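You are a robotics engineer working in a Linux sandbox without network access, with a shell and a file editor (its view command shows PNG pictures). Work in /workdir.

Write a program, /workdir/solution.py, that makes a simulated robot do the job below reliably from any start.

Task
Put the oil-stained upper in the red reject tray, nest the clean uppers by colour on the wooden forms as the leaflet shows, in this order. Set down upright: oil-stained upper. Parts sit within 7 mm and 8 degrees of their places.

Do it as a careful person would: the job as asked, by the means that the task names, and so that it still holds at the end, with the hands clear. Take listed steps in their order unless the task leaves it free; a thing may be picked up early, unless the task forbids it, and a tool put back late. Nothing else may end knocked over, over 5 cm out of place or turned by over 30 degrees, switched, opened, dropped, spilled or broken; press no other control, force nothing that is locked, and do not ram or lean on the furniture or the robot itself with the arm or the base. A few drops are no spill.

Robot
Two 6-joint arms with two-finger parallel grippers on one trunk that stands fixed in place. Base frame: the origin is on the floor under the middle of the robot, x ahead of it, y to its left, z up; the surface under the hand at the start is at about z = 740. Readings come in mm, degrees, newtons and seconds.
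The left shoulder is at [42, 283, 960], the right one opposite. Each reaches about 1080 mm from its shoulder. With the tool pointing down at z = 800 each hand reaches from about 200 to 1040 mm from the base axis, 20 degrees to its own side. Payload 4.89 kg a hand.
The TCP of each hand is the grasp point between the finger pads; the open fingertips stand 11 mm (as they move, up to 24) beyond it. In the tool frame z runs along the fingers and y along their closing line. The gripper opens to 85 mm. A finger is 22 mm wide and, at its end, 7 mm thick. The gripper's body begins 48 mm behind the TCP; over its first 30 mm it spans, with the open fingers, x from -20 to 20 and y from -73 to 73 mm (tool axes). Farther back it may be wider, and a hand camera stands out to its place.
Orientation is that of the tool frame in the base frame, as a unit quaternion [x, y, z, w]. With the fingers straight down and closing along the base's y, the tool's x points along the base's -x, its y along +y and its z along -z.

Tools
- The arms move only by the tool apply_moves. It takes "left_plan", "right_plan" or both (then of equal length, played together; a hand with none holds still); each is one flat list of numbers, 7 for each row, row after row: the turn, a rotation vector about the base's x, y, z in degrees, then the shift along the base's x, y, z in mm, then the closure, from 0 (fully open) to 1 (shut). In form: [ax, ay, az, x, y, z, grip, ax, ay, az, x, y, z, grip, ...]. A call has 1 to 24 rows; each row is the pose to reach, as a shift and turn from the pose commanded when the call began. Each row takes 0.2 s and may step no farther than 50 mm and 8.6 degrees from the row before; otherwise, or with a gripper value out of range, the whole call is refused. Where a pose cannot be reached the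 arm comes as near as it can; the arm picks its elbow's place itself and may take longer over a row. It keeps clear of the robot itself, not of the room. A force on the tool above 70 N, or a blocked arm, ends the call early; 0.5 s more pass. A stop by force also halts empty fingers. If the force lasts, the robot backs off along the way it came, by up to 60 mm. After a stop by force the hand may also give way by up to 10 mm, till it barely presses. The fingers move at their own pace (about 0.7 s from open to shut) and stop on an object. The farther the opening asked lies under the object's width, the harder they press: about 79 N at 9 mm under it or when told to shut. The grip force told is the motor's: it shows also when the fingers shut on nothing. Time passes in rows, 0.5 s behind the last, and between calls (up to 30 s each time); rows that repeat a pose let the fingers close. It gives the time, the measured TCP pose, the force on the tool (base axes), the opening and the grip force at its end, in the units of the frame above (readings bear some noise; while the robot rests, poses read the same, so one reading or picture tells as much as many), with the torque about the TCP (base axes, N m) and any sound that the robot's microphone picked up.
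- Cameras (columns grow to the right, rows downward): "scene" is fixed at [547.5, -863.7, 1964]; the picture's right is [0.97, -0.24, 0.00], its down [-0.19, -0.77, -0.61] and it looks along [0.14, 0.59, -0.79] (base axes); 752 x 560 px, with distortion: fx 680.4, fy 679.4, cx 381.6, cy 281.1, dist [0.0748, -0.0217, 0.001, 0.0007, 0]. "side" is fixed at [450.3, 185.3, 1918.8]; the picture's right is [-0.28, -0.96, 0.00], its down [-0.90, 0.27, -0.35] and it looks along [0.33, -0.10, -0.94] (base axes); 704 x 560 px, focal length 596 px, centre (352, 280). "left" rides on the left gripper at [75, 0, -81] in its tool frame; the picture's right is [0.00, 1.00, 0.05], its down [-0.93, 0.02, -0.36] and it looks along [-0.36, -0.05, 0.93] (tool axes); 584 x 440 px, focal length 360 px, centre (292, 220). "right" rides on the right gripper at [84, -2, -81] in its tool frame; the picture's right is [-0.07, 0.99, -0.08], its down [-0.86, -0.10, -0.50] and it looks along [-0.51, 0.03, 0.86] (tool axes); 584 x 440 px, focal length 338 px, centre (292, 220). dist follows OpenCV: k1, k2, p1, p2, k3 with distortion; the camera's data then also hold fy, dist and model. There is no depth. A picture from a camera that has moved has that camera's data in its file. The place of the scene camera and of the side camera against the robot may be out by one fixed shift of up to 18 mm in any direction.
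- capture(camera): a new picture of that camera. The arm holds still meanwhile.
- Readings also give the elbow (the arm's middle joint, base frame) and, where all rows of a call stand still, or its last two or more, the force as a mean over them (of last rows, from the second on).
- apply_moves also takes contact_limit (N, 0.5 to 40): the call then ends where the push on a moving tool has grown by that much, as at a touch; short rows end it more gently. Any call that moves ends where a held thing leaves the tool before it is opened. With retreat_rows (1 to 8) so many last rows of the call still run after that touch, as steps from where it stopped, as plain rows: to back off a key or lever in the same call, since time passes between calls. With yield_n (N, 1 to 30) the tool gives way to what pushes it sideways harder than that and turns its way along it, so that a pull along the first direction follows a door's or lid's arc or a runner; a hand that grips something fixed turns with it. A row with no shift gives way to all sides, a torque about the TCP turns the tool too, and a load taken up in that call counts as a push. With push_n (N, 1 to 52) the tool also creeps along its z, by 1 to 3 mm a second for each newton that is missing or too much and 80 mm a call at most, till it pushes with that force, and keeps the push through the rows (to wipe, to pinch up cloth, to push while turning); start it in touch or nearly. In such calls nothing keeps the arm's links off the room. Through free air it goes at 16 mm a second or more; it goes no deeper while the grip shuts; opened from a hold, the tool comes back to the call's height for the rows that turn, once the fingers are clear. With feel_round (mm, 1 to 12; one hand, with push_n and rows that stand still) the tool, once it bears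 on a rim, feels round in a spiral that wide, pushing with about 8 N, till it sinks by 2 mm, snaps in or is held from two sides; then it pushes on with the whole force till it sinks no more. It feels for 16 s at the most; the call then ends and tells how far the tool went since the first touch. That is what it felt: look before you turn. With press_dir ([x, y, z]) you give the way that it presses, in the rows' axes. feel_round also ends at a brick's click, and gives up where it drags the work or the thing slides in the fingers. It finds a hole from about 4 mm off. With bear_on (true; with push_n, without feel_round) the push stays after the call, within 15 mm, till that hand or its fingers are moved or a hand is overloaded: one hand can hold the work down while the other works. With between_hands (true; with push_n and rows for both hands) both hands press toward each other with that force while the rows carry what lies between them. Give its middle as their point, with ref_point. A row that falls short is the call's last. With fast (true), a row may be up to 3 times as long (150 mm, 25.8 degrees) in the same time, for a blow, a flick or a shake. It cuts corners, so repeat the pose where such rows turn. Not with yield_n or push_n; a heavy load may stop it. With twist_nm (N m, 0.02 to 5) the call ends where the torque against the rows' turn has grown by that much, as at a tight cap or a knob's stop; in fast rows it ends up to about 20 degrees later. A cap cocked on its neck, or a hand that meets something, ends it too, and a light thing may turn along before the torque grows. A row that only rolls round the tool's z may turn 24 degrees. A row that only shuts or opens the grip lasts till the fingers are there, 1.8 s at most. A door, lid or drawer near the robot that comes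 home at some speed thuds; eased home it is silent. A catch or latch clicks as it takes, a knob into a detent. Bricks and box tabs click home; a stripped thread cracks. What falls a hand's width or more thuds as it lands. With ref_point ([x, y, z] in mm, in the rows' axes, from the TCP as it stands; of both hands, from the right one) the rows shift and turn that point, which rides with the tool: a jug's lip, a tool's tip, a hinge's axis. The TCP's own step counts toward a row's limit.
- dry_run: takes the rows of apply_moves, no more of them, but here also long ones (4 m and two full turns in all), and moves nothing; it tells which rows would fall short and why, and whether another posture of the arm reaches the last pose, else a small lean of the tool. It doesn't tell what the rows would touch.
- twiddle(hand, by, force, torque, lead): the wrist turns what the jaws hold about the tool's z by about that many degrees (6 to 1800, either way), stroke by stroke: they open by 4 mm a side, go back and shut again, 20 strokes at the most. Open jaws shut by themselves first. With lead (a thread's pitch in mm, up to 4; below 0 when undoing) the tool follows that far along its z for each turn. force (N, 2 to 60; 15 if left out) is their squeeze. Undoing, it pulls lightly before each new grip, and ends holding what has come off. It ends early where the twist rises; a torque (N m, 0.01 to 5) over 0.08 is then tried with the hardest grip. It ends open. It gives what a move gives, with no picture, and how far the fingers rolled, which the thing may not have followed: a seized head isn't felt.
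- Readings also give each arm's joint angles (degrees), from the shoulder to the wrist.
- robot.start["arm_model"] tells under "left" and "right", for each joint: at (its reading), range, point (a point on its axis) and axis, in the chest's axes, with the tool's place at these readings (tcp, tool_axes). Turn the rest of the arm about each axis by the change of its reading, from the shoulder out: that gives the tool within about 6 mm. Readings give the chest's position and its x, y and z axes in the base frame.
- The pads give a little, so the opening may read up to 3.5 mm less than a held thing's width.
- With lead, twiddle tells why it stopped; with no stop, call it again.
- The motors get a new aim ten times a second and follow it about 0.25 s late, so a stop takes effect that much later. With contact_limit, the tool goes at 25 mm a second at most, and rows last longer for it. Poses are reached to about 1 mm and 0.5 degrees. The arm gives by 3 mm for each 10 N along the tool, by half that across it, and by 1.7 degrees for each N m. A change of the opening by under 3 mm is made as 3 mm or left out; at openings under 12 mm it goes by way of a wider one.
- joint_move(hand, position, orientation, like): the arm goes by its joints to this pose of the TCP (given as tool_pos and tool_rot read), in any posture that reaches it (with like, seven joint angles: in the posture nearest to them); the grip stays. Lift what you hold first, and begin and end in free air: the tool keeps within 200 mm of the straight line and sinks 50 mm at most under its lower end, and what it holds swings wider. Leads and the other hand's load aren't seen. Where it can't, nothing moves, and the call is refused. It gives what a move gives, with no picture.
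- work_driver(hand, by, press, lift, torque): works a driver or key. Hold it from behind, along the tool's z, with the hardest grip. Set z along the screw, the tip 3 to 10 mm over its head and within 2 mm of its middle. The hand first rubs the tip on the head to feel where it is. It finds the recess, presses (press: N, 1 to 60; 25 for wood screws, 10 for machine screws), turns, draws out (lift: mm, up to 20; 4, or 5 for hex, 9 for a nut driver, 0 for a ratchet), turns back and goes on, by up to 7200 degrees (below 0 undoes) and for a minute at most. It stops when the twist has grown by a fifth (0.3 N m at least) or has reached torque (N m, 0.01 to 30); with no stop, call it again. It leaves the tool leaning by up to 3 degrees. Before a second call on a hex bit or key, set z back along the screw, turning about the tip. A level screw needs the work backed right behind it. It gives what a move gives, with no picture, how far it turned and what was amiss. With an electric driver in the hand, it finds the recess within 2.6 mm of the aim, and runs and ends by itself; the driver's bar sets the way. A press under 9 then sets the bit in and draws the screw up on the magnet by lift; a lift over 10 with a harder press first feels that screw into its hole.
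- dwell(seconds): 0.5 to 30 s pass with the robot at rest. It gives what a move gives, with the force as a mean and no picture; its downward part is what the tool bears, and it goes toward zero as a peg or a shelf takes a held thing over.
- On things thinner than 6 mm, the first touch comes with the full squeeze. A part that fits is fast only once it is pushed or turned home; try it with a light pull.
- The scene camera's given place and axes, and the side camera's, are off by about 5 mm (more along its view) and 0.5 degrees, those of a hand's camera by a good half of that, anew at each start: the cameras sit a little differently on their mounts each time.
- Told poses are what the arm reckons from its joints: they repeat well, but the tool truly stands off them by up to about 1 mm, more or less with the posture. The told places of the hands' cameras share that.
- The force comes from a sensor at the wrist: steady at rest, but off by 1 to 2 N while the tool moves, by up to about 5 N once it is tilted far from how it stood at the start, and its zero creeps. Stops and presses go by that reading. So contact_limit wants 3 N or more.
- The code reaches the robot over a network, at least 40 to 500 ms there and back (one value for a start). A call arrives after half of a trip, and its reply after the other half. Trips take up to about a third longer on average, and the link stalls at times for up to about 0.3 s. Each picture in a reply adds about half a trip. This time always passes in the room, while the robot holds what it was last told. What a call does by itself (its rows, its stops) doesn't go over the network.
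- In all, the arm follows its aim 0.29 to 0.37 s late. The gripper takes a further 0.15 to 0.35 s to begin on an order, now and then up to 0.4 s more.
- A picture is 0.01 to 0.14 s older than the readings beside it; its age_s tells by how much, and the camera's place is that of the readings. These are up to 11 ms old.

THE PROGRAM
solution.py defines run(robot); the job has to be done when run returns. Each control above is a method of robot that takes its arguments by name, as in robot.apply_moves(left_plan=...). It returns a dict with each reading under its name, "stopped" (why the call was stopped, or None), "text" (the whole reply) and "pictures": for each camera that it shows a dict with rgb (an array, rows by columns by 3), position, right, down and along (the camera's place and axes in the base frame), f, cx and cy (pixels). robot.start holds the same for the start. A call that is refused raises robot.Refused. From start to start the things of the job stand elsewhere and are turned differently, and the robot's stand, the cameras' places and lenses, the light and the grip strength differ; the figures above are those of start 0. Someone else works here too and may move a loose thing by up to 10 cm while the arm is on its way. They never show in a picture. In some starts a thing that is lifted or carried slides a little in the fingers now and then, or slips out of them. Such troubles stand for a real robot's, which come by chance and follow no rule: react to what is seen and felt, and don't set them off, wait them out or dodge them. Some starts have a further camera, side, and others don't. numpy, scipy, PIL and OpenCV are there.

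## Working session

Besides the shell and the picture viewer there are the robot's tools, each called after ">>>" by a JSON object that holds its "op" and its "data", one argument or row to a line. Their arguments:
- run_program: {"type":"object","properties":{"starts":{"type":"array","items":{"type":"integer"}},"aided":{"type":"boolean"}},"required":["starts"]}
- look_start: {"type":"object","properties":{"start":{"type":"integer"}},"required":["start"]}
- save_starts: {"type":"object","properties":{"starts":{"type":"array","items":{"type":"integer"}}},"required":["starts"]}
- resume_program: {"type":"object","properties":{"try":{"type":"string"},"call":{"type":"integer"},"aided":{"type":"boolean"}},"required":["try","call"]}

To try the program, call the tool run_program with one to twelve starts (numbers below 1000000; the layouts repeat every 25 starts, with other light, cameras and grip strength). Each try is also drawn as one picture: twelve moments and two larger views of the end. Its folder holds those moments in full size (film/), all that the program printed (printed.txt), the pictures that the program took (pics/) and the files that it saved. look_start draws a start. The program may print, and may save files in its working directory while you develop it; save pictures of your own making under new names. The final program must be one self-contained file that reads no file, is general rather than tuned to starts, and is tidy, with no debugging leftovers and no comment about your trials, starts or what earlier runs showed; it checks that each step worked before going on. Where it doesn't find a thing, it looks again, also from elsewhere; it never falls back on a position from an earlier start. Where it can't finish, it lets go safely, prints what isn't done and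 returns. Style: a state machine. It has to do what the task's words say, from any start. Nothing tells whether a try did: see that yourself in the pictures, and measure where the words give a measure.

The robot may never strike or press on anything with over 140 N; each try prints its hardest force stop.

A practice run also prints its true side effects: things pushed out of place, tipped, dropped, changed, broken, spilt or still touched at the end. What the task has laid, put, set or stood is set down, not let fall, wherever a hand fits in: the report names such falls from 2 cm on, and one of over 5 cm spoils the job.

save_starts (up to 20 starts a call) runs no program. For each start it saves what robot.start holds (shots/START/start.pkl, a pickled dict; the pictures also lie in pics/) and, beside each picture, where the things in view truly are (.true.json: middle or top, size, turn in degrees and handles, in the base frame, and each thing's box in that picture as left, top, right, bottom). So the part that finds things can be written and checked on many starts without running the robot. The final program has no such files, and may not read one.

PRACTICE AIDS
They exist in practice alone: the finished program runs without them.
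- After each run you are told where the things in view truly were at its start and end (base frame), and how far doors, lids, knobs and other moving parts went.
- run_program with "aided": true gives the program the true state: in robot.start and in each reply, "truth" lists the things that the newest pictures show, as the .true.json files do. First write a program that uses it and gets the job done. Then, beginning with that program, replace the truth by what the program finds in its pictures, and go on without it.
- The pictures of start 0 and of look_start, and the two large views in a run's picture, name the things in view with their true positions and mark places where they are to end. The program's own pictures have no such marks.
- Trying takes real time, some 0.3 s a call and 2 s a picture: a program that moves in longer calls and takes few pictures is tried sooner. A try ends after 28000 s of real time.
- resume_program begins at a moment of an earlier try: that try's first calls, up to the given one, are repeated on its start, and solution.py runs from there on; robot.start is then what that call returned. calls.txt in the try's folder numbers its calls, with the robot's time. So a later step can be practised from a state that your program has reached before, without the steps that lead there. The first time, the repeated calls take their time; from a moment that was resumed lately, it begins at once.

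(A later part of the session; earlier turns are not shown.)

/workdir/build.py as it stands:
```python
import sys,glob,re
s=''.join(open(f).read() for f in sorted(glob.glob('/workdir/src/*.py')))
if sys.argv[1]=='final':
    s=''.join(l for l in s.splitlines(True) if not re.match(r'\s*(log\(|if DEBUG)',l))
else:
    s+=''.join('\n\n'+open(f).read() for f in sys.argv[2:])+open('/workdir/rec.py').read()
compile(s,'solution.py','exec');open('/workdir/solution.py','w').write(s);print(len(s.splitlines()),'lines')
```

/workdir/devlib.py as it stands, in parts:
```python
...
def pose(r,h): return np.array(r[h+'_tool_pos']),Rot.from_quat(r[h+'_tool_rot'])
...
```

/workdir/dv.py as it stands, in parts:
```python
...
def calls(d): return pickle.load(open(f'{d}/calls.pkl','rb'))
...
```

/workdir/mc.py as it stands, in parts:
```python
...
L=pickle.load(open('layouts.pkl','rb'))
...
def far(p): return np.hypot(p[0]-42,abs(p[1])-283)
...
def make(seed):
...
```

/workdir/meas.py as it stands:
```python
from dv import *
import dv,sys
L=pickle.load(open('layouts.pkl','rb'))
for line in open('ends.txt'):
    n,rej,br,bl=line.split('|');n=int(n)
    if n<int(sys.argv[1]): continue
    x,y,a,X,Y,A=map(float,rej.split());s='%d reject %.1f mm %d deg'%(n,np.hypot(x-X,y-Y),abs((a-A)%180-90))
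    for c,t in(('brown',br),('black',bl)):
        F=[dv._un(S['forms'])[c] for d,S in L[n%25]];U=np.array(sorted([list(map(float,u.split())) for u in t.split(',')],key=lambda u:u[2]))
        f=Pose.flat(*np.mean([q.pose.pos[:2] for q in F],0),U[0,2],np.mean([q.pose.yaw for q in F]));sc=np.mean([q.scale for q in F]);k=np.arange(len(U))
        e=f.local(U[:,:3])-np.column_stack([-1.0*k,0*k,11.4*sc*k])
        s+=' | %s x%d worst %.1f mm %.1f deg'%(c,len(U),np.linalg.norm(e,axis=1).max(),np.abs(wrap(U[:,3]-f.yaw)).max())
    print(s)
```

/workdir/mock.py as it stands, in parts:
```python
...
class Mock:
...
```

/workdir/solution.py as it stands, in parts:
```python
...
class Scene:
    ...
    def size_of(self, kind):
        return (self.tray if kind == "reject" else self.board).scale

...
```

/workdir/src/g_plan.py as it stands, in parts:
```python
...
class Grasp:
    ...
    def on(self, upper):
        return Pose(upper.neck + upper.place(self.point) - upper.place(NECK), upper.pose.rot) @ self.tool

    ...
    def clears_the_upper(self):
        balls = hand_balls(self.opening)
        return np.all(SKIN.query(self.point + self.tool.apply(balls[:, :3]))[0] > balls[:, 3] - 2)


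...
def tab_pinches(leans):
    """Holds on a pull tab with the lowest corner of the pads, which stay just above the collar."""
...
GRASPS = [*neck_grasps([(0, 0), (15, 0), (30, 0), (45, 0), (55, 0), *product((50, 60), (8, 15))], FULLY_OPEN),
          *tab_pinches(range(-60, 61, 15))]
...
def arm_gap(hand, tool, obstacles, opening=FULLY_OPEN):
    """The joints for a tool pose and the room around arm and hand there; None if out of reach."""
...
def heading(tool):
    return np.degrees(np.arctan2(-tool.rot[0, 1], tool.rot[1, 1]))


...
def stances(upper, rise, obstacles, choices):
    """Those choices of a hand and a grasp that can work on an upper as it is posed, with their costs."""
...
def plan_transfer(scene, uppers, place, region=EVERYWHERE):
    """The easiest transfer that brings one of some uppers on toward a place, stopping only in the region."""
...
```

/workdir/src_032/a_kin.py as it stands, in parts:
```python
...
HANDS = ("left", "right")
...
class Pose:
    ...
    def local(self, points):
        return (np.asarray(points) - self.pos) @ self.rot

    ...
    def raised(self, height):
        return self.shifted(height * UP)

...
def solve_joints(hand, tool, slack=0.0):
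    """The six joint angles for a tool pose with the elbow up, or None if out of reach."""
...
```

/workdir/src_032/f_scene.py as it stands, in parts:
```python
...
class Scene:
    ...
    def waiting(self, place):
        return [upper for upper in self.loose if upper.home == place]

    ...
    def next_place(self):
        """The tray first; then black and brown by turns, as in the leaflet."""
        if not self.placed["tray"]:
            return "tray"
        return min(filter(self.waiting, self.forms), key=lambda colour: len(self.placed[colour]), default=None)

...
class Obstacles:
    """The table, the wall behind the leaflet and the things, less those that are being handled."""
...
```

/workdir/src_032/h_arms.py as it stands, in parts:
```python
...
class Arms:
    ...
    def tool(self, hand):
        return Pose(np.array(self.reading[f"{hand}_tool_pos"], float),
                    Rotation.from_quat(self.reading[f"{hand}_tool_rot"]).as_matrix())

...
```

```bash
cd /workdir && cat > w.py <<'EOF'
from mc import *
for seed in map(int,sys.argv[1:]):
    S=make(seed)
    while True:
        pl=S.next_place();T=plan_transfer(S,S.waiting(pl),pl)
        if T is None: break
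        T.upper.pose=T.target
        if T.place: S.loose.remove(T.upper);S.placed[T.place].append(T.upper)
    print('==',seed,pl,[(u.kind,u.pose.pos.round(),round(u.pose.yaw)) for u in S.loose])
    u=S.waiting(pl)[0];print(u.neck,far(u.pose.pos),S.leaflet.local(u.pose.pos))
    ch=list(product(HANDS,GRASPS))
    for name,wo in (('all',[u]),('none',S.loose)):
        st=stances(u,130.,Obstacles(S,wo),ch);print(name,[(h,g.part,round(heading(g.tool)),round(g.cost,1),round(c,1)) for (h,g),c in st.items()])
    print([(h,g.part,round(heading(g.tool)),round(g.cost,1),arm_gap(h,g.on(u),Obstacles(S,S.loose),g.opening)) for h,g in ch if solve_joints(h,g.on(u)) is not None])
    for g in tab_pinches((60,70,80,90)):
        for h in HANDS:
            if solve_joints(h,g.on(u)) is not None: print('  ',h,g.part,round(np.degrees(np.arccos(-g.tool.rot[2,2]))),arm_gap(h,g.on(u),Obstacles(S,S.loose),g.opening),g.clears_the_upper(),[solve_joints(h,g.on(u).raised(z)) is not None for z in (18,60,130)])
EOF
python w.py 1005 1044 1079
```

```text
== 1005 black [('brown', array([782., 153., 748.]), 172), ('brown', array([1005.,  -47.,  748.]), 140), ('black', array([1110.,  254.,  748.]), -160)]
[1144.14  267.5   822.28] 1068.4414571762088 [-97.99 509.87   0.06]
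all []
none []
[]
== 1044 brown [('brown', array([1113., -164.,  747.]), -174)]
[1149.26 -159.38  821.08] 1077.8336917676406 [ -50.68 -300.67    0.16]
all []
none []
[]
== 1079 black [('brown', array([920., 688., 735.]), 140), ('black', array([1091., -107.,  735.]), 174), ('brown', array([955., 536., 735.]), -160)]
[1126.8  -109.59  808.11] 1063.7574153323567 [-110.31 -299.1     0.01]
all []
none []
[]
```

```bash
cd /workdir && python build.py final && python lint.py; cat > mm.py <<'EOF'
import os;os.environ['OMP_NUM_THREADS']=os.environ['OPENBLAS_NUM_THREADS']='1'
import mc,mock,sys,io,contextlib,runpy,time,numpy as np
from multiprocessing import Pool
def one(seed):
    os.chdir('/workdir');m=mock.Mock(mc.L[seed%25][-1][0]);m.S=S=mc.make(seed);t=time.time();d=f'/tmp/mm{seed}';os.makedirs(d,exist_ok=True);os.chdir(d)
    if os.path.exists('log.txt'): os.remove('log.txt')
    for u in S.loose: u.scale=S.size_of(u.kind)
    out=io.StringIO()
    with contextlib.redirect_stdout(out): runpy.run_path('/workdir/mm_sol.py')['run'](m)
    worst=max(np.hypot(*(u.pose.pos-(S.tray if u.kind=='reject' else S.forms[u.kind]).pose.pos)[:2]) for u in S.loose)
    return seed,round(time.time()-t),round(worst),[l[:32] for l in out.getvalue().splitlines()]
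if __name__=='__main__':
    with Pool(2) as p:
        for o in p.imap(one,eval(sys.argv[1])): print(*o,flush=True)
EOF
python build.py dev && cp solution.py mm_sol.py && python build.py final; sleep 560; wc -l mc.txt;  grep -E "ROOM|FAIL|NOWAY|LOOP|T|Err" mc.txt
```

```text
1922 lines
UNDEFINED error 1606
UNUSED local template_scores score 631
UNUSED local template_scores score 635
UNUSED arg straight_ways hand
2004 lines
1922 lines
303 mc.txt
1005 r rr r rr r lr r ROOM FAIL [([1110.0, 254.0, 748.0], -160)] 6
1044 r l l l l r l ll ll ROOM FAIL [([1113.0, -164.0, 747.0], -174)] 6
1079 lr l l l l r l ROOM FAIL [([1091.0, -107.0, 735.0], 174)] 4
1121 ROOMllT!r r r r l l r lr r l  9
1159 r r l r l l l ROOMrrT!r r rl  7
1188 ROOMll!r r r r r r r lr r rr  9
1245 lr l l r l ll l ll r rT!l  7
1267 lr r r r r r rr r lr ROOM FAIL [([1062.0, 18.0, 737.0], 162)] 10
1275 r r r r r r l l lr ROOM FAIL [([1096.0, 72.0, 741.0], -128)] 6
```

```bash
cd /workdir && pkill -f mc.py; nohup python mm.py "range(2000,2060)" > mm.txt 2>&1 & sleep 575; cat /workdir/mm.txt
```

```text
2000 26 13 ['Done: the oil-stained upper stan']
2001 26 13 ['Done: the oil-stained upper stan']
2002 55 432 ['The fingers did not get the uppe', 'The fingers did not get the uppe', 'The fingers did not get the uppe', 'The fingers did not get the uppe', 'The fingers did not get the uppe', 'The fingers did not get the uppe', 'The fingers did not get the uppe', 'The fingers did not get the uppe', 'The fingers did not get the uppe', 'The fingers did not get the uppe', 'The fingers did not get the uppe', 'The fingers did not get the uppe', 'The fingers did not get the uppe', 'The fingers did not get the uppe', 'The fingers did not get the uppe', 'Not done: 1 of the 5 clean brown']
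2003 32 14 ['Done: the oil-stained upper stan']
2004 26 12 ['Done: the oil-stained upper stan']
2005 24 13 ['Done: the oil-stained upper stan']
2006 30 13 ['Done: the oil-stained upper stan']
2007 27 13 ['Done: the oil-stained upper stan']
2008 25 13 ['Done: the oil-stained upper stan']
2009 25 12 ['Done: the oil-stained upper stan']
2010 46 13 ['Done: the oil-stained upper stan']
2011 25 13 ['Done: the oil-stained upper stan']
2012 25 12 ['Done: the oil-stained upper stan']
2013 22 14 ['Done: the oil-stained upper stan']
2014 25 13 ['Done: the oil-stained upper stan']
2015 22 12 ['Done: the oil-stained upper stan']
2016 29 13 ['Done: the oil-stained upper stan']
2017 103 604 ['An upper is nowhere to be seen.', 'An upper is nowhere to be seen.', 'An upper is nowhere to be seen.', 'An upper is nowhere to be seen.', 'An upper is nowhere to be seen.', 'An upper is nowhere to be seen.', 'An upper is nowhere to be seen.', 'An upper is nowhere to be seen.', 'An upper is nowhere to be seen.', 'An upper is nowhere to be seen.', 'An upper is nowhere to be seen.', 'An upper is nowhere to be seen.', 'An upper is nowhere to be seen.', 'An upper is nowhere to be seen.', 'An upper is nowhere to be seen.', 'Not done: the oil-stained upper ', 'Not done: 4 of the 4 clean black', 'Not done: 5 of the 5 clean brown']
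2018 23 13 ['Done: the oil-stained upper stan']
2019 25 12 ['Done: the oil-stained upper stan']
2020 26 12 ['Done: the oil-stained upper stan']
2021 34 13 ['Done: the oil-stained upper stan']
2022 25 14 ['Done: the oil-stained upper stan']
2023 26 12 ['Done: the oil-stained upper stan']
2024 24 13 ['Done: the oil-stained upper stan']
2025 25 12 ['Done: the oil-stained upper stan']
2026 24 13 ['Done: the oil-stained upper stan']
2027 22 14 ['Done: the oil-stained upper stan']
2028 29 13 ['Done: the oil-stained upper stan']
2029 23 12 ['Done: the oil-stained upper stan']
2030 26 13 ['Done: the oil-stained upper stan']
2031 25 13 ['Done: the oil-stained upper stan']
2032 28 13 ['Done: the oil-stained upper stan']
2033 22 12 ['Done: the oil-stained upper stan']
2034 24 12 ['Done: the oil-stained upper stan']
2035 29 13 ['Done: the oil-stained upper stan']
2036 24 13 ['Done: the oil-stained upper stan']
2037 26 12 ['Done: the oil-stained upper stan']
```

>>> {"op": "run_program", "data": {
  "starts": [2024,2025,2046,2007,2003,2014,2039,2018,2022,2009,2011,2020]
}}

```text
start 2024: the program ran to its end; ended at 545 s after 241 calls; force stops 0; side effects: none; picture: runs/034_start2024/film.png
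truly, at the start (base frame, mm): oil-stained upper middle [561.0, 192.0, 798.0], turned -84.0 degrees; red reject tray top [721.0, -391.0, 750.0], turned 91.0 degrees; small brown upper middle [560.0, 419.0, 797.0], turned 161.0 degrees; small brown upper middle [941.0, -242.0, 797.0], turned -151.0 degrees; small brown upper middle [649.0, -228.0, 797.0], turned -156.0 degrees; small brown upper middle [826.0, -71.0, 797.0], turned -19.0 degrees; small brown upper middle [608.0, 9.0, 797.0], turned 148.0 degrees; small black upper middle [692.0, 583.0, 797.0], turned -25.0 degrees; small black upper middle [794.0, 303.0, 797.0], turned 3.0 degrees; small black upper middle [825.0, 429.0, 797.0], turned 179.0 degrees; small black upper middle [462.0, 571.0, 797.0], turned -139.0 degrees; red reject tray middle [721.0, -391.0, 761.0], turned -89.0 degrees
truly, at the end (base frame, mm): oil-stained upper middle [719.0, -390.0, 802.0], turned -179.0 degrees; red reject tray top [721.0, -391.0, 750.0], turned 91.0 degrees; small brown upper middle [778.0, 178.0, 832.0], turned 5.0 degrees; small brown upper middle [777.0, 177.0, 856.0], turned 4.0 degrees; small brown upper middle [777.0, 178.0, 844.0], turned 5.0 degrees; small brown upper middle [778.0, 179.0, 821.0], turned 6.0 degrees; small brown upper middle [780.0, 179.0, 809.0], turned 7.0 degrees; small black upper middle [792.0, 59.0, 833.0], turned 5.0 degrees; small black upper middle [793.0, 59.0, 821.0], turned 5.0 degrees; small black upper middle [795.0, 60.0, 809.0], turned 6.0 degrees; small black upper middle [792.0, 59.0, 845.0], turned 4.0 degrees
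Done: the oil-stained upper stands in the reject tray and the clean uppers are nested by colour.

start 2025: the program ran to its end; ended at 552 s after 231 calls; force stops 0; side effects: none; picture: runs/034_start2025/film.png
truly, at the start (base frame, mm): oil-stained upper middle [1049.0, -221.0, 791.0], turned -165.0 degrees; red reject tray top [884.0, -442.0, 744.0], turned 100.0 degrees; small brown upper middle [623.0, -96.0, 789.0], turned -127.0 degrees; small brown upper middle [844.0, 218.0, 789.0], turned -178.0 degrees; small brown upper middle [886.0, -136.0, 789.0], turned 8.0 degrees; small brown upper middle [627.0, 151.0, 789.0], turned 103.0 degrees; small brown upper middle [836.0, 575.0, 789.0], turned 148.0 degrees; small black upper middle [896.0, 443.0, 789.0], turned 7.0 degrees; small black upper middle [613.0, 489.0, 789.0], turned 74.0 degrees; small black upper middle [616.0, 321.0, 789.0], turned -176.0 degrees; small black upper middle [708.0, -303.0, 789.0], turned 170.0 degrees
truly, at the end (base frame, mm): oil-stained upper middle [883.0, -443.0, 794.0], turned -170.0 degrees; red reject tray top [884.0, -442.0, 744.0], turned 100.0 degrees; small brown upper middle [826.0, 99.0, 823.0], turned 15.0 degrees; small brown upper middle [828.0, 100.0, 800.0], turned 15.0 degrees; small brown upper middle [825.0, 99.0, 846.0], turned 15.0 degrees; small brown upper middle [827.0, 99.0, 811.0], turned 14.0 degrees; small brown upper middle [825.0, 99.0, 834.0], turned 14.0 degrees; small black upper middle [855.0, -13.0, 835.0], turned 14.0 degrees; small black upper middle [856.0, -12.0, 811.0], turned 16.0 degrees; small black upper middle [857.0, -11.0, 800.0], turned 16.0 degrees; small black upper middle [855.0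, -12.0, 823.0], turned 15.0 degrees
truly, parts that move: light switch rocker turns from -7 (shut) to 7 (open) degrees: 7 at the start, 7 to 7 on the way, 7 at the end
The upper is not where it was.
Done: the oil-stained upper stands in the reject tray and the clean uppers are nested by colour.

start 2046: the program ran to its end; ended at 814 s after 384 calls; force stops 0; side effects: none; picture: runs/034_start2046/film.png
truly, at the start (base frame, mm): oil-stained upper middle [571.0, -55.0, 800.0], turned -18.0 degrees; red reject tray top [572.0, -456.0, 753.0], turned 70.0 degrees; small brown upper middle [664.0, 99.0, 799.0], turned 34.0 degrees; small brown upper middle [956.0, 194.0, 799.0], turned -17.0 degrees; small brown upper middle [810.0, -198.0, 799.0], turned -2.0 degrees; small brown upper middle [1101.0, 296.0, 799.0], turned 169.0 degrees; small brown upper middle [1093.0, 439.0, 799.0], turned -98.0 degrees; small black upper middle [833.0, -383.0, 799.0], turned -26.0 degrees; small black upper middle [849.0, 469.0, 799.0], turned -92.0 degrees; small black upper middle [716.0, 233.0, 799.0], turned -9.0 degrees; small black upper middle [635.0, -289.0, 799.0], turned -6.0 degrees; red reject tray middle [572.0, -456.0, 763.0], turned -110.0 degrees
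truly, at the end (base frame, mm): oil-stained upper middle [572.0, -456.0, 804.0], turned 160.0 degrees; red reject tray top [572.0, -456.0, 753.0], turned 70.0 degrees; small brown upper middle [867.0, 39.0, 811.0], turned -16.0 degrees; small brown upper middle [865.0, 39.0, 823.0], turned -17.0 degrees; small brown upper middle [864.0, 41.0, 847.0], turned -14.0 degrees; small brown upper middle [864.0, 41.0, 859.0], turned -15.0 degrees; small brown upper middle [865.0, 40.0, 835.0], turned -16.0 degrees; small black upper middle [840.0, -76.0, 811.0], turned -12.0 degrees; small black upper middle [836.0, -76.0, 847.0], turned -14.0 degrees; small black upper middle [838.0, -76.0, 823.0], turned -13.0 degrees; small black upper middle [837.0, -76.0, 835.0], turned -14.0 degrees; orange t-shirt middle [618.0, -683.0, 792.0], its own corners (two of the hem, then the upper outer ends) [[633.0, -590.0, 752.0], [634.0, -698.0, 750.0], [512.0, -574.0, 761.0], [693.0, -631.0, 750.0]], the middle of its top edge [561.0, -783.0, 753.0], 12% lying open; red reject tray middle [572.0, -456.0, 763.0], turned -110.0 degrees
truly, parts that move: light switch rocker turns from -7 (shut) to 7 (open) degrees: 7 at the start, 7 to 7 on the way, 7 at the end
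The upper sits off its place.
The upper sits off its place.
The grip did not hold.
The upper sits off its place.
Done: the oil-stained upper stands in the reject tray and the clean uppers are nested by colour.

start 2007: the program ran to its end; ended at 659 s after 277 calls; force stops 0; side effects: none; picture: runs/034_start2007/film.png
truly, at the start (base frame, mm): oil-stained upper middle [648.0, 227.0, 797.0], turned 92.0 degrees; red reject tray top [830.0, -675.0, 750.0], turned 71.0 degrees; small brown upper middle [712.0, 36.0, 797.0], turned -77.0 degrees; small brown upper middle [808.0, 152.0, 797.0], turned -12.0 degrees; small brown upper middle [887.0, -424.0, 797.0], turned -4.0 degrees; small brown upper middle [1001.0, 146.0, 797.0], turned -5.0 degrees; small brown upper middle [1115.0, 262.0, 797.0], turned -24.0 degrees; small black upper middle [702.0, -512.0, 797.0], turned 176.0 degrees; small black upper middle [636.0, -224.0, 797.0], turned 115.0 degrees; small black upper middle [901.0, 17.0, 797.0], turned 7.0 degrees; small black upper middle [885.0, -550.0, 797.0], turned -23.0 degrees
truly, at the end (base frame, mm): oil-stained upper middle [830.0, -675.0, 801.0], turned 161.0 degrees; red reject tray top [830.0, -675.0, 750.0], turned 71.0 degrees; small brown upper middle [893.0, -128.0, 808.0], turned -8.0 degrees; small brown upper middle [891.0, -128.0, 820.0], turned -9.0 degrees; small brown upper middle [890.0, -128.0, 832.0], turned -10.0 degrees; small brown upper middle [891.0, -128.0, 857.0], turned -9.0 degrees; small brown upper middle [890.0, -129.0, 844.0], turned -11.0 degrees; small black upper middle [874.0, -248.0, 833.0], turned -10.0 degrees; small black upper middle [876.0, -248.0, 808.0], turned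 -9.0 degrees; small black upper middle [873.0, -248.0, 845.0], turned -11.0 degrees; small black upper middle [875.0, -248.0, 821.0], turned -10.0 degrees
truly, parts that move: light switch rocker turns from -7 (shut) to 7 (open) degrees: 7 at the start, 7 to 7 on the way, 7 at the end
An upper slipped out of the fingers.
An upper slipped out of the fingers.
Done: the oil-stained upper stands in the reject tray and the clean uppers are nested by colour.

start 2003: the program ran to its end; ended at 535 s after 226 calls; force stops 0; side effects: none; picture: runs/034_start2003/film.png
truly, at the start (base frame, mm): oil-stained upper middle [520.0, 67.0, 800.0], turned 8.0 degrees; red reject tray top [878.0, -444.0, 753.0], turned 100.0 degrees; small brown upper middle [795.0, 242.0, 801.0], turned 45.0 degrees; small brown upper middle [601.0, 536.0, 801.0], turned 17.0 degrees; small brown upper middle [928.0, -150.0, 801.0], turned 3.0 degrees; small brown upper middle [952.0, -272.0, 801.0], turned 23.0 degrees; small brown upper middle [779.0, 571.0, 801.0], turned 97.0 degrees; small black upper middle [715.0, -180.0, 801.0], turned -1.0 degrees; small black upper middle [774.0, -316.0, 801.0], turned 2.0 degrees; small black upper middle [506.0, 329.0, 801.0], turned -19.0 degrees; small black upper middle [800.0, 409.0, 801.0], turned 30.0 degrees
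truly, at the end (base frame, mm): oil-stained upper middle [877.0, -445.0, 804.0], turned 10.0 degrees; red reject tray top [878.0, -444.0, 753.0], turned 100.0 degrees; small brown upper middle [814.0, 118.0, 813.0], turned 14.0 degrees; small brown upper middle [811.0, 117.0, 850.0], turned 14.0 degrees; small brown upper middle [811.0, 117.0, 838.0], turned 14.0 degrees; small brown upper middle [811.0, 117.0, 863.0], turned 14.0 degrees; small brown upper middle [812.0, 118.0, 826.0], turned 15.0 degrees; small black upper middle [844.0, -2.0, 813.0], turned 14.0 degrees; small black upper middle [842.0, -3.0, 838.0], turned 14.0 degrees; small black upper middle [841.0, -3.0, 850.0], turned 14.0 degrees; small black upper middle [843.0, -2.0, 826.0], turned 14.0 degrees
The upper is not where it was.
Done: the oil-stained upper stands in the reject tray and the clean uppers are nested by colour.

start 2014: the program ran to its end; ended at 786 s after 319 calls; force stops 0; side effects: none; picture: runs/034_start2014/film.png
truly, at the start (base frame, mm): oil-stained upper middle [1004.0, 311.0, 796.0], turned -155.0 degrees; red reject tray top [531.0, -459.0, 749.0], turned 87.0 degrees; small brown upper middle [506.0, 115.0, 795.0], turned -101.0 degrees; small brown upper middle [620.0, 526.0, 795.0], turned 88.0 degrees; small brown upper middle [834.0, -377.0, 795.0], turned 16.0 degrees; small brown upper middle [800.0, 169.0, 795.0], turned -20.0 degrees; small brown upper middle [1049.0, 471.0, 795.0], turned 140.0 degrees; small black upper middle [785.0, -244.0, 795.0], turned 161.0 degrees; small black upper middle [605.0, -314.0, 795.0], turned 159.0 degrees; small black upper middle [542.0, -95.0, 795.0], turned 25.0 degrees; small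 black upper middle [754.0, 353.0, 795.0], turned -41.0 degrees; red reject tray middle [531.0, -459.0, 759.0], turned -93.0 degrees
truly, at the end (base frame, mm): oil-stained upper middle [530.0, -458.0, 800.0], turned 177.0 degrees; red reject tray top [531.0, -459.0, 749.0], turned 87.0 degrees; small brown upper middle [808.0, 39.0, 806.0], turned -11.0 degrees; small brown upper middle [806.0, 38.0, 842.0], turned -13.0 degrees; small brown upper middle [806.0, 39.0, 831.0], turned -13.0 degrees; small brown upper middle [808.0, 39.0, 819.0], turned -12.0 degrees; small brown upper middle [806.0, 37.0, 855.0], turned -15.0 degrees; small black upper middle [788.0, -78.0, 806.0], turned -11.0 degrees; small black upper middle [786.0, -78.0, 818.0], turned -12.0 degrees; small black upper middle [785.0, -78.0, 830.0], turned -12.0 degrees; small black upper middle [785.0, -79.0, 843.0], turned -13.0 degrees; orange t-shirt middle [591.0, -696.0, 788.0], its own corners (two of the hem, then the upper outer ends) [[602.0, -602.0, 748.0], [608.0, -710.0, 746.0], [481.0, -592.0, 757.0], [663.0, -641.0, 746.0]], the middle of its top edge [538.0, -798.0, 749.0], 12% lying open; red reject tray middle [531.0, -459.0, 759.0], turned -93.0 degrees
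truly, parts that move: light switch rocker turns from -7 (shut) to 7 (open) degrees: 7 at the start, 7 to 7 on the way, 7 at the end
The upper is not where it was.
The grip did not hold.
An upper slipped out of the fingers.
Done: the oil-stained upper stands in the reject tray and the clean uppers are nested by colour.

start 2039: the program ran to its end; ended at 575 s after 262 calls; force stops 0; side effects: none; picture: runs/034_start2039/film.png
truly, at the start (base frame, mm): oil-stained upper middle [1004.0, 311.0, 796.0], turned -155.0 degrees; red reject tray top [531.0, -459.0, 749.0], turned 87.0 degrees; small brown upper middle [506.0, 115.0, 795.0], turned -101.0 degrees; small brown upper middle [620.0, 526.0, 795.0], turned 88.0 degrees; small brown upper middle [834.0, -377.0, 795.0], turned 16.0 degrees; small brown upper middle [800.0, 169.0, 795.0], turned -20.0 degrees; small brown upper middle [1049.0, 471.0, 795.0], turned 140.0 degrees; small black upper middle [785.0, -244.0, 795.0], turned 161.0 degrees; small black upper middle [605.0, -314.0, 795.0], turned 159.0 degrees; small black upper middle [542.0, -95.0, 795.0], turned 25.0 degrees; small black upper middle [754.0, 353.0, 795.0], turned -41.0 degrees; red reject tray middle [531.0, -459.0, 759.0], turned -93.0 degrees
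truly, at the end (base frame, mm): oil-stained upper middle [530.0, -461.0, 800.0], turned 177.0 degrees; red reject tray top [531.0, -459.0, 749.0], turned 87.0 degrees; small brown upper middle [809.0, 39.0, 806.0], turned -10.0 degrees; small brown upper middle [806.0, 39.0, 841.0], turned -11.0 degrees; small brown upper middle [807.0, 39.0, 830.0], turned -11.0 degrees; small brown upper middle [808.0, 39.0, 818.0], turned -11.0 degrees; small brown upper middle [806.0, 38.0, 853.0], turned -11.0 degrees; small black upper middle [787.0, -80.0, 806.0], turned -11.0 degrees; small black upper middle [785.0, -80.0, 818.0], turned -11.0 degrees; small black upper middle [784.0, -80.0, 830.0], turned -11.0 degrees; small black upper middle [784.0, -80.0, 842.0], turned -11.0 degrees; orange t-shirt middle [591.0, -696.0, 788.0], its own corners (two of the hem, then the upper outer ends) [[602.0, -602.0, 748.0], [608.0, -710.0, 746.0], [481.0, -592.0, 757.0], [663.0, -641.0, 746.0]], the middle of its top edge [538.0, -798.0, 749.0], 12% lying open; red reject tray middle [531.0, -459.0, 759.0], turned -93.0 degrees
The upper is not where it was.
Done: the oil-stained upper stands in the reject tray and the clean uppers are nested by colour.

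start 2018: the program ran to its end; ended at 551 s after 248 calls; force stops 0; side effects: none; picture: runs/034_start2018/film.png
truly, at the start (base frame, mm): oil-stained upper middle [524.0, -524.0, 783.0], turned -26.0 degrees; red reject tray top [653.0, -690.0, 736.0], turned 75.0 degrees; small brown upper middle [689.0, 172.0, 782.0], turned 11.0 degrees; small brown upper middle [499.0, -197.0, 782.0], turned -49.0 degrees; small brown upper middle [669.0, 319.0, 782.0], turned -153.0 degrees; small brown upper middle [877.0, 140.0, 782.0], turned 9.0 degrees; small brown upper middle [779.0, 1.0, 782.0], turned 4.0 degrees; small black upper middle [790.0, -380.0, 782.0], turned 168.0 degrees; small black upper middle [989.0, 295.0, 782.0], turned 17.0 degrees; small black upper middle [593.0, -5.0, 782.0], turned 65.0 degrees; small black upper middle [821.0, -537.0, 782.0], turned 5.0 degrees
truly, at the end (base frame, mm): oil-stained upper middle [654.0, -689.0, 787.0], turned -14.0 degrees; red reject tray top [654.0, -691.0, 736.0], turned 75.0 degrees; small brown upper middle [784.0, -128.0, 817.0], turned -9.0 degrees; small brown upper middle [785.0, -128.0, 805.0], turned -9.0 degrees; small brown upper middle [784.0, -129.0, 840.0], turned -9.0 degrees; small brown upper middle [784.0, -128.0, 828.0], turned -9.0 degrees; small brown upper middle [787.0, -128.0, 793.0], turned -8.0 degrees; small black upper middle [769.0, -245.0, 793.0], turned -8.0 degrees; small black upper middle [766.0, -245.0, 829.0], turned -10.0 degrees; small black upper middle [768.0, -244.0, 805.0], turned -8.0 degrees; small black upper middle [767.0, -245.0, 817.0], turned -9.0 degrees
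truly, parts that move: light switch rocker turns from -7 (shut) to 7 (open) degrees: 7 at the start, 7 to 7 on the way, 7 at the end
An upper slipped out of the fingers.
Done: the oil-stained upper stands in the reject tray and the clean uppers are nested by colour.

start 2022: the program ran to its end; ended at 613 s after 257 calls; force stops 0; side effects: none; picture: runs/034_start2022/film.png
truly, at the start (base frame, mm): oil-stained upper middle [618.0, -376.0, 790.0], turned 3.0 degrees; red reject tray top [749.0, -520.0, 742.0], turned 93.0 degrees; small brown upper middle [611.0, -151.0, 789.0], turned 152.0 degrees; small brown upper middle [437.0, 366.0, 789.0], turned 126.0 degrees; small brown upper middle [1015.0, -324.0, 789.0], turned -179.0 degrees; small brown upper middle [783.0, 338.0, 789.0], turned -4.0 degrees; small brown upper middle [872.0, 511.0, 789.0], turned -26.0 degrees; small black upper middle [637.0, 130.0, 789.0], turned -143.0 degrees; small black upper middle [793.0, 186.0, 789.0], turned -7.0 degrees; small black upper middle [605.0, 253.0, 789.0], turned 7.0 degrees; small black upper middle [848.0, -210.0, 789.0], turned 177.0 degrees; red reject tray middle [749.0, -520.0, 753.0], turned -87.0 degrees
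truly, at the end (base frame, mm): oil-stained upper middle [750.0, -520.0, 793.0], turned 3.0 degrees; red reject tray top [749.0, -520.0, 742.0], turned 93.0 degrees; small brown upper middle [782.0, 48.0, 801.0], turned 11.0 degrees; small brown upper middle [780.0, 46.0, 838.0], turned 10.0 degrees; small brown upper middle [779.0, 46.0, 850.0], turned 10.0 degrees; small brown upper middle [781.0, 47.0, 826.0], turned 10.0 degrees; small brown upper middle [782.0, 47.0, 814.0], turned 10.0 degrees; small black upper middle [807.0, -71.0, 801.0], turned 10.0 degrees; small black upper middle [805.0, -72.0, 838.0], turned 10.0 degrees; small black upper middle [805.0, -72.0, 825.0], turned 10.0 degrees; small black upper middle [806.0, -72.0, 813.0], turned 10.0 degrees
The upper is not where it was.
Done: the oil-stained upper stands in the reject tray and the clean uppers are nested by colour.

start 2009: the program ran to its end; ended at 507 s after 226 calls; force stops 0; side effects: none; picture: runs/034_start2009/film.png
truly, at the start (base frame, mm): oil-stained upper middle [560.0, -274.0, 782.0], turned -32.0 degrees; red reject tray top [706.0, -459.0, 735.0], turned 99.0 degrees; small brown upper middle [550.0, 144.0, 781.0], turned 20.0 degrees; small brown upper middle [908.0, -288.0, 781.0], turned -4.0 degrees; small brown upper middle [820.0, -153.0, 781.0], turned -134.0 degrees; small brown upper middle [981.0, 383.0, 781.0], turned 1.0 degrees; small brown upper middle [974.0, 508.0, 781.0], turned 11.0 degrees; small black upper middle [540.0, 561.0, 781.0], turned -168.0 degrees; small black upper middle [746.0, 210.0, 781.0], turned -16.0 degrees; small black upper middle [556.0, 335.0, 781.0], turned 95.0 degrees; small black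 upper middle [493.0, -12.0, 781.0], turned -48.0 degrees; red reject tray middle [706.0, -459.0, 746.0], turned -81.0 degrees
truly, at the end (base frame, mm): oil-stained upper middle [705.0, -461.0, 785.0], turned 9.0 degrees; red reject tray top [706.0, -459.0, 735.0], turned 99.0 degrees; small brown upper middle [778.0, 96.0, 792.0], turned 0.0 degrees; small brown upper middle [776.0, 95.0, 816.0], turned 0.0 degrees; small brown upper middle [777.0, 95.0, 804.0], turned -1.0 degrees; small brown upper middle [775.0, 95.0, 827.0], turned 0.0 degrees; small brown upper middle [775.0, 95.0, 839.0], turned -1.0 degrees; small black upper middle [775.0, -23.0, 828.0], turned -2.0 degrees; small black upper middle [777.0, -23.0, 804.0], turned -1.0 degrees; small black upper middle [776.0, -23.0, 816.0], turned -1.0 degrees; small black upper middle [778.0, -23.0, 792.0], turned -1.0 degrees
truly, parts that move: light switch rocker turns from -7 (shut) to 7 (open) degrees: 7 at the start, 7 to 7 on the way, 7 at the end
The upper is not where it was.
Done: the oil-stained upper stands in the reject tray and the clean uppers are nested by colour.

start 2011: the program ran to its end; ended at 1227 s after 531 calls; force stops 0; side effects: none; picture: runs/034_start2011/film.png
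truly, at the start (base frame, mm): oil-stained upper middle [930.0, 467.0, 789.0], turned -11.0 degrees; red reject tray top [812.0, -378.0, 743.0], turned 119.0 degrees; small brown upper middle [684.0, -13.0, 791.0], turned -20.0 degrees; small brown upper middle [613.0, 241.0, 791.0], turned -39.0 degrees; small brown upper middle [889.0, -89.0, 791.0], turned -169.0 degrees; small brown upper middle [808.0, 300.0, 791.0], turned -5.0 degrees; small brown upper middle [781.0, 587.0, 791.0], turned 113.0 degrees; small black upper middle [702.0, -225.0, 791.0], turned 169.0 degrees; small black upper middle [587.0, 584.0, 791.0], turned 33.0 degrees; small black upper middle [669.0, 417.0, 791.0], turned 14.0 degrees; small black upper middle [1059.0, -213.0, 791.0], turned 4.0 degrees; red reject tray middle [812.0, -378.0, 754.0], turned -61.0 degrees
truly, at the end (base frame, mm): oil-stained upper middle [812.0, -378.0, 793.0], turned 30.0 degrees; red reject tray top [812.0, -378.0, 743.0], turned 119.0 degrees; small brown upper middle [836.0, 169.0, 828.0], turned 7.0 degrees; small brown upper middle [837.0, 169.0, 816.0], turned 7.0 degrees; small brown upper middle [836.0, 168.0, 840.0], turned 7.0 degrees; small brown upper middle [839.0, 170.0, 803.0], turned 8.0 degrees; small brown upper middle [836.0, 168.0, 853.0], turned 7.0 degrees; small black upper middle [856.0, 49.0, 803.0], turned 9.0 degrees; small black upper middle [854.0, 48.0, 828.0], turned 8.0 degrees; small black upper middle [855.0, 48.0, 816.0], turned 8.0 degrees; small black upper middle [853.0, 47.0, 841.0], turned 7.0 degrees
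truly, parts that move: light switch rocker turns from -7 (shut) to 7 (open) degrees: 7 at the start, 7 to 7 on the way, 7 at the end
An upper slipped out of the fingers.
The upper is not where it was.
An upper slipped out of the fingers.
The upper met something above its place.
An upper slipped out of the fingers.
Done: the oil-stained upper stands in the reject tray and the clean uppers are nested by colour.

start 2020: the program ran to its end; ended at 708 s after 274 calls; force stops 0; side effects: none; picture: runs/034_start2020/film.png
truly, at the start (base frame, mm): oil-stained upper middle [947.0, 300.0, 796.0], turned -6.0 degrees; red reject tray top [789.0, -508.0, 747.0], turned 95.0 degrees; small brown upper middle [681.0, -172.0, 792.0], turned -9.0 degrees; small brown upper middle [711.0, 437.0, 792.0], turned -2.0 degrees; small brown upper middle [966.0, -354.0, 792.0], turned 11.0 degrees; small brown upper middle [943.0, 138.0, 792.0], turned 166.0 degrees; small brown upper middle [674.0, -303.0, 792.0], turned -48.0 degrees; small black upper middle [683.0, 109.0, 792.0], turned 90.0 degrees; small black upper middle [938.0, 490.0, 792.0], turned -60.0 degrees; small black upper middle [757.0, 274.0, 792.0], turned -56.0 degrees; small black upper middle [915.0, -214.0, 792.0], turned -13.0 degrees; red reject tray middle [789.0, -508.0, 758.0], turned -85.0 degrees
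truly, at the end (base frame, mm): oil-stained upper middle [789.0, -508.0, 800.0], turned 5.0 degrees; red reject tray top [789.0, -508.0, 747.0], turned 95.0 degrees; small brown upper middle [898.0, 34.0, 803.0], turned -2.0 degrees; small brown upper middle [896.0, 34.0, 826.0], turned -2.0 degrees; small brown upper middle [895.0, 34.0, 838.0], turned -2.0 degrees; small brown upper middle [895.0, 33.0, 850.0], turned -3.0 degrees; small brown upper middle [897.0, 34.0, 815.0], turned -2.0 degrees; small black upper middle [894.0, -82.0, 815.0], turned -2.0 degrees; small black upper middle [892.0, -82.0, 838.0], turned -3.0 degrees; small black upper middle [893.0, -82.0, 826.0], turned -3.0 degrees; small black upper middle [895.0, -81.0, 803.0], turned -1.0 degrees
Done: the oil-stained upper stands in the reject tray and the clean uppers are nested by colour.
```

View /workdir/runs/034_start2011/film.png

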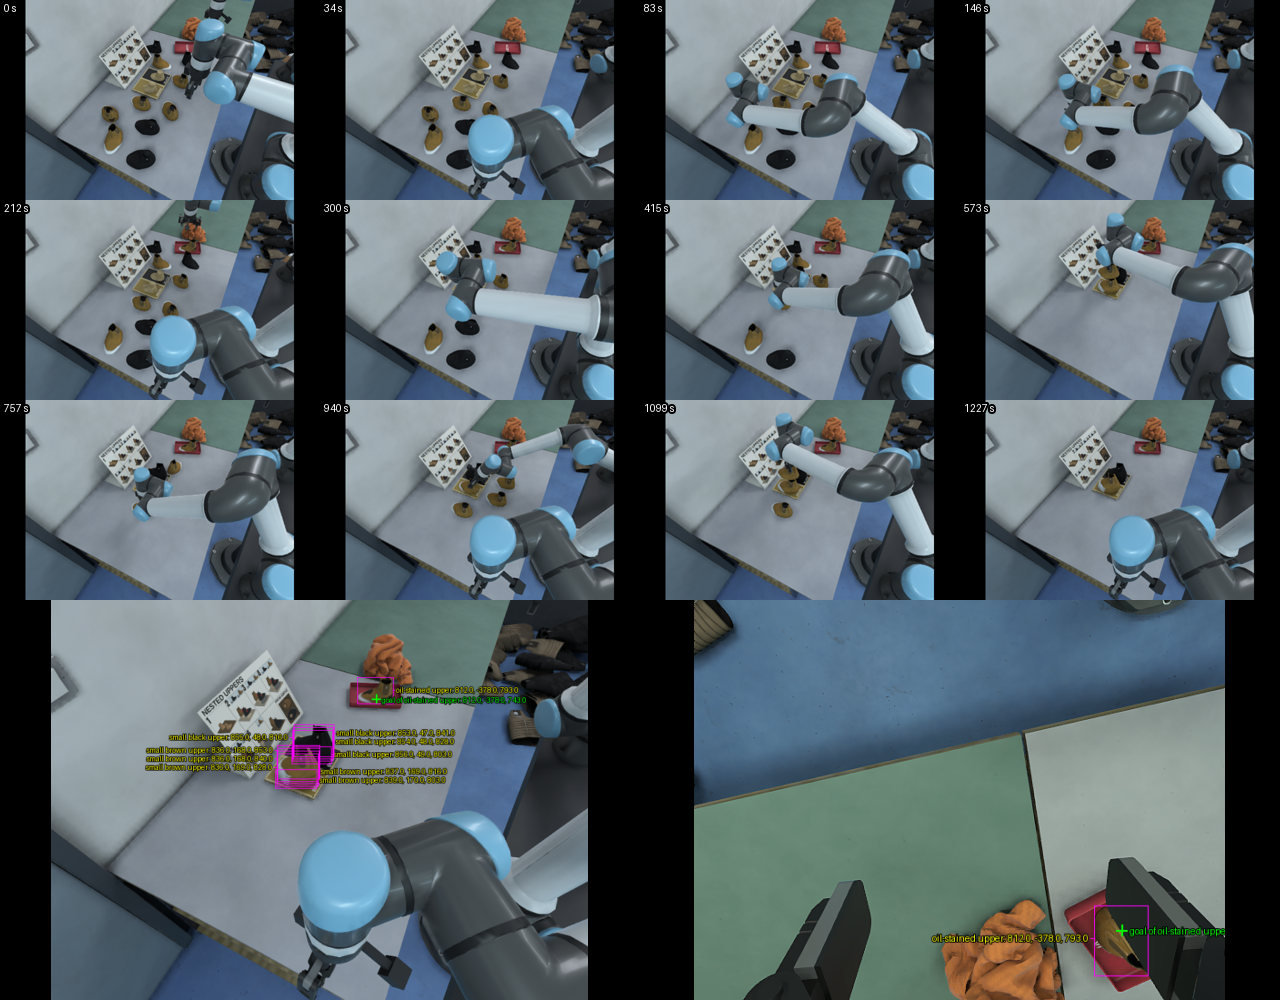

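```bash
cd /workdir && cat >> ends.txt <<'EOF'
2024 | 719 -390 -179 721 -391 91 | 778 178 832 5, 777 177 856 4, 777 178 844 5, 778 179 821 6, 780 179 809 7 | 792 59 833 5, 793 59 821 5, 795 60 809 6, 792 59 845 4
2025 | 883 -443 -170 884 -442 100 | 826 99 823 15, 828 100 800 15, 825 99 846 15, 827 99 811 14, 825 99 834 14 | 855 -13 835 14, 856 -12 811 16, 857 -11 800 16, 855 -12 823 15
2046 | 572 -456 160 572 -456 70 | 867 39 811 -16, 865 39 823 -17, 864 41 847 -14, 864 41 859 -15, 865 40 835 -16 | 840 -76 811 -12, 836 -76 847 -14, 838 -76 823 -13, 837 -76 835 -14
2007 | 830 -675 161 830 -675 71 | 893 -128 808 -8, 891 -128 820 -9, 890 -128 832 -10, 891 -128 857 -9, 890 -129 844 -11 | 874 -248 833 -10, 876 -248 808 -9, 873 -248 845 -11, 875 -248 821 -10
2003 | 877 -445 10 878 -444 100 | 814 118 813 14, 811 117 850 14, 811 117 838 14, 811 117 863 14, 812 118 826 15 | 844 -2 813 14, 842 -3 838 14, 841 -3 850 14, 843 -2 826 14
2014 | 530 -458 177 531 -459 87 | 808 39 806 -11, 806 38 842 -13, 806 39 831 -13, 808 39 819 -12, 806 37 855 -15 | 788 -78 806 -11, 786 -78 818 -12, 785 -78 830 -12, 785 -79 843 -13
2039 | 530 -461 177 531 -459 87 | 809 39 806 -10, 806 39 841 -11, 807 39 830 -11, 808 39 818 -11, 806 38 853 -11 | 787 -80 806 -11, 785 -80 818 -11, 784 -80 830 -11, 784 -80 842 -11
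2018 | 654 -689 -14 654 -691 75 | 784 -128 817 -9, 785 -128 805 -9, 784 -129 840 -9, 784 -128 828 -9, 787 -128 793 -8 | 769 -245 793 -8, 766 -245 829 -10, 768 -244 805 -8, 767 -245 817 -9
2022 | 750 -520 3 749 -520 93 | 782 48 801 11, 780 46 838 10, 779 46 850 10, 781 47 826 10, 782 47 814 10 | 807 -71 801 10, 805 -72 838 10, 805 -72 825 10, 806 -72 813 10
2009 | 705 -461 9 706 -459 99 | 778 96 792 0, 776 95 816 0, 777 95 804 -1, 775 95 827 0, 775 95 839 -1 | 775 -23 828 -2, 777 -23 804 -1, 776 -23 816 -1, 778 -23 792 -1
2011 | 812 -378 30 812 -378 119 | 836 169 828 7, 837 169 816 7, 836 168 840 7, 839 170 803 8, 836 168 853 7 | 856 49 803 9, 854 48 828 8, 855 48 816 8, 853 47 841 7
2020 | 789 -508 5 789 -508 95 | 898 34 803 -2, 896 34 826 -2, 895 34 838 -2, 895 33 850 -3, 897 34 815 -2 | 894 -82 815 -2, 892 -82 838 -3, 893 -82 826 -3, 895 -81 803 -1
EOF
python meas.py 2000; grep -v "Done" mm.txt | cut -c1-150; wc -l mm.txt; grep -E "plan|sighted|width|SETBACK" /tmp/mm2002/log.txt | tail -12; echo; grep -E "stains|SETBACK" /tmp/mm2017/log.txt | head -20
```

```text
2024 reject 2.2 mm 0 deg | brown x5 worst 3.4 mm 2.2 deg | black x4 worst 2.7 mm 2.2 deg
2025 reject 1.4 mm 0 deg | brown x5 worst 1.7 mm 0.9 deg | black x4 worst 2.4 mm 1.1 deg
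2046 reject 0.0 mm 0 deg | brown x5 worst 1.8 mm 3.1 deg | black x4 worst 1.5 mm 1.9 deg
2007 reject 0.0 mm 0 deg | brown x5 worst 2.5 mm 2.7 deg | black x4 worst 2.1 mm 2.7 deg
2003 reject 1.4 mm 0 deg | brown x5 worst 2.2 mm 0.7 deg | black x4 worst 0.9 mm 0.3 deg
2014 reject 1.4 mm 0 deg | brown x5 worst 3.1 mm 3.7 deg | black x4 worst 2.9 mm 1.7 deg
2039 reject 2.2 mm 0 deg | brown x5 worst 2.8 mm 1.3 deg | black x4 worst 1.7 mm 0.3 deg
2018 reject 2.0 mm 1 deg | brown x5 worst 2.7 mm 1.3 deg | black x4 worst 3.1 mm 1.3 deg
2022 reject 1.0 mm 0 deg | brown x5 worst 1.9 mm 0.6 deg | black x4 worst 2.9 mm 0.6 deg
2009 reject 2.2 mm 0 deg | brown x5 worst 1.7 mm 0.6 deg | black x4 worst 2.3 mm 1.6 deg
2011 reject 0.0 mm 1 deg | brown x5 worst 2.7 mm 0.6 deg | black x4 worst 1.9 mm 1.4 deg
2020 reject 0.0 mm 0 deg | brown x5 worst 2.2 mm 1.1 deg | black x4 worst 1.6 mm 1.1 deg
2002 55 432 ['The fingers did not get the uppe', 'The fingers did not get the uppe', 'The fingers did not get the uppe', 'The fingers did not get the 
2017 103 604 ['An upper is nowhere to be seen.', 'An upper is nowhere to be seen.', 'An upper is nowhere to be seen.', 'An upper is nowhere to be seen
60 mm.txt
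   width 0.0 0
  SETBACK The fingers did not get the upper [1116. -313.  790.]
   plan brown [1116. -313.  739.] 173 0 right 180 (60, 25, 'tab edges') -> None [768.  36. 739.] -122 0
   sighted Match(share=0.9532710280373832, points=107) [ 0.6 -0.1 -0. ] -0.1
   sighted Match(share=0.9900990099009901, points=101) [-0.4  0.  -0. ] -0.0
   width 0.0 0
  SETBACK The fingers did not get the upper [1116. -313.  790.]
   plan brown [1116. -313.  739.] 173 0 right 180 (60, 25, 'tab edges') -> None [768.  36. 739.] -122 0
   sighted Match(share=0.9532710280373832, points=107) [ 0.6 -0.  -0. ] -0.1
   sighted Match(share=0.9603960396039604, points=101) [-0.4  0.1 -0. ] -0.0
   width 0.0 0
  SETBACK The fingers did not get the upper [1116. -313.  790.]

   stains [0. 0. 0. 0. 0. 0.]
   stains [0. 0. 0. 0. 0. 0.]
   stains [0. 0. 0. 0. 0. 0.]
   stains [0. 0. 0. 0. 0. 0.]
   stains [0. 0. 0. 0. 0. 0.]
  SETBACK An upper is nowhere to be seen None
   stains [0. 0. 0. 0. 0. 0.]
  SETBACK An upper is nowhere to be seen None
   stains [0. 0. 0. 0. 0. 0.]
  SETBACK An upper is nowhere to be seen None
   stains [0. 0. 0. 0. 0. 0.]
  SETBACK An upper is nowhere to be seen None
   stains [0. 0. 0. 0. 0. 0.]
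  SETBACK An upper is nowhere to be seen None
   stains [0. 0. 0. 0. 0. 0.]
  SETBACK An upper is nowhere to be seen None
   stains [0. 0. 0. 0. 0. 0.]
  SETBACK An upper is nowhere to be seen None
   stains [0. 0. 0. 0. 0. 0.]
  SETBACK An upper is nowhere to be seen None
```

```bash
cd /workdir && cat mont.py; awk '$2>535 && $2<800' runs/034_start2011/calls.txt | awk '{printf "%s:%s:%s ", $1,$2,substr($4,1,1)}'; echo; cat > w.py <<'EOF'
import glob,os,cv2,numpy as np,sys
d=sys.argv[1];a,b=map(float,sys.argv[2:4])
C=[l.split() for l in open(d+'/calls.txt') if 'capture' in l]
F=sorted((f for f in glob.glob(f'{d}/pics/*.png') if int(os.path.basename(f).split('_')[0])>0),key=lambda f:int(os.path.basename(f).split('_')[0]))
print(len(C),len(F));I=[]
for c,f in zip(C,F):
    if a<=float(c[1])<=b:
        im=cv2.resize(cv2.imread(f),(328,247),interpolation=cv2.INTER_AREA);cv2.putText(im,c[0]+' '+c[1]+' '+os.path.basename(f)[:5],(4,14),0,.5,(0,255,255),1);I.append(im)
I+=[I[0]*0]*(-len(I)%5)
cv2.imwrite('/tmp/m.png',np.vstack([np.hstack(I[i:i+5]) for i in range(0,len(I),5)]))
EOF
cp w.py strip.py; python strip.py runs/034_start2011 470 690
```

```text
import sys
from PIL import Image, ImageDraw
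def mont(files,out,cols=2,scale=1.0,labels=None):
    ims=[Image.open(f).convert('RGB') if isinstance(f,str) else Image.fromarray(f) for f in files]
    w=int(max(i.width for i in ims)*scale);h=int(max(i.height for i in ims)*scale)
    rows=(len(ims)+cols-1)//cols
    M=Image.new('RGB',(w*cols,h*rows))
    for k,i in enumerate(ims):
        i=i.resize((int(i.width*scale),int(i.height*scale)),Image.LANCZOS)
        if labels: ImageDraw.Draw(i).text((3,3),str(labels[k]),fill=(255,255,0))
        M.paste(i,((k%cols)*w,(k//cols)*h))
    M.save(out)
if __name__=='__main__':
    mont(sys.argv[4:],sys.argv[1],int(sys.argv[2]),float(sys.argv[3]),sys.argv[4:])
230:535.1:a 231:542.6:a 232:544.6:a 233:546.0:a 234:548.0:a 235:548.3:c 236:552.6:a 237:552.9:c 238:557.8:a 239:561.3:a 240:561.6:c 241:565.2:a 242:565.5:c 243:567.8:a 244:569.0:a 245:569.3:c 246:573.5:a 247:575.0:a 248:575.3:c 249:576.7:a 250:584.0:a 251:586.2:a 252:587.6:a 253:591.6:a 254:591.9:c 255:596.6:a 256:596.9:c 257:602.5:a 258:607.5:a 259:607.8:c 260:611.4:a 261:611.6:c 262:614.0:a 263:615.2:a 264:615.5:c 265:619.1:a 266:622.1:a 267:624.3:a 268:625.7:a 269:627.9:a 270:628.2:c 271:633.8:a 272:634.0:c 273:639.2:a 274:645.4:a 275:645.7:c 276:650.2:a 277:650.5:c 278:653.6:a 279:654.8:a 280:655.1:c 281:656.3:a 282:659.0:a 283:659.3:c 284:665.1:a 285:669.9:a 286:674.4:a 287:675.5:a 288:681.1:a 289:686.5:a 290:687.6:a 291:690.1:a 292:692.3:a 293:693.7:a 294:696.9:a 295:697.2:c 296:701.1:a 297:701.4:c 298:706.2:a 299:711.2:a 300:711.5:c 301:717.1:a 302:718.6:a 303:718.9:c 304:723.2:a 305:727.9:a 306:728.2:c 307:730.6:a 308:730.8:c 309:734.2:a 310:734.5:c 311:737.3:a 312:737.6:c 313:743.0:a 314:743.3:c 315:746.8:a 316:747.1:c 317:749.5:a 318:750.7:a 319:751.0:c 320:754.5:a 321:757.4:a 322:759.4:a 323:760.8:a 324:764.0:a 325:764.2:c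 326:769.8:a 327:770.1:c 328:772.1:a 329:772.4:c 330:774.7:a 331:775.0:c 332:778.2:a 333:778.5:c 334:781.6:a 335:781.9:c 336:787.4:a 337:787.7:c 338:791.2:a 339:791.5:c 340:794.5:a 341:795.7:a 342:796.0:c 343:799.6:a 
187 187
```

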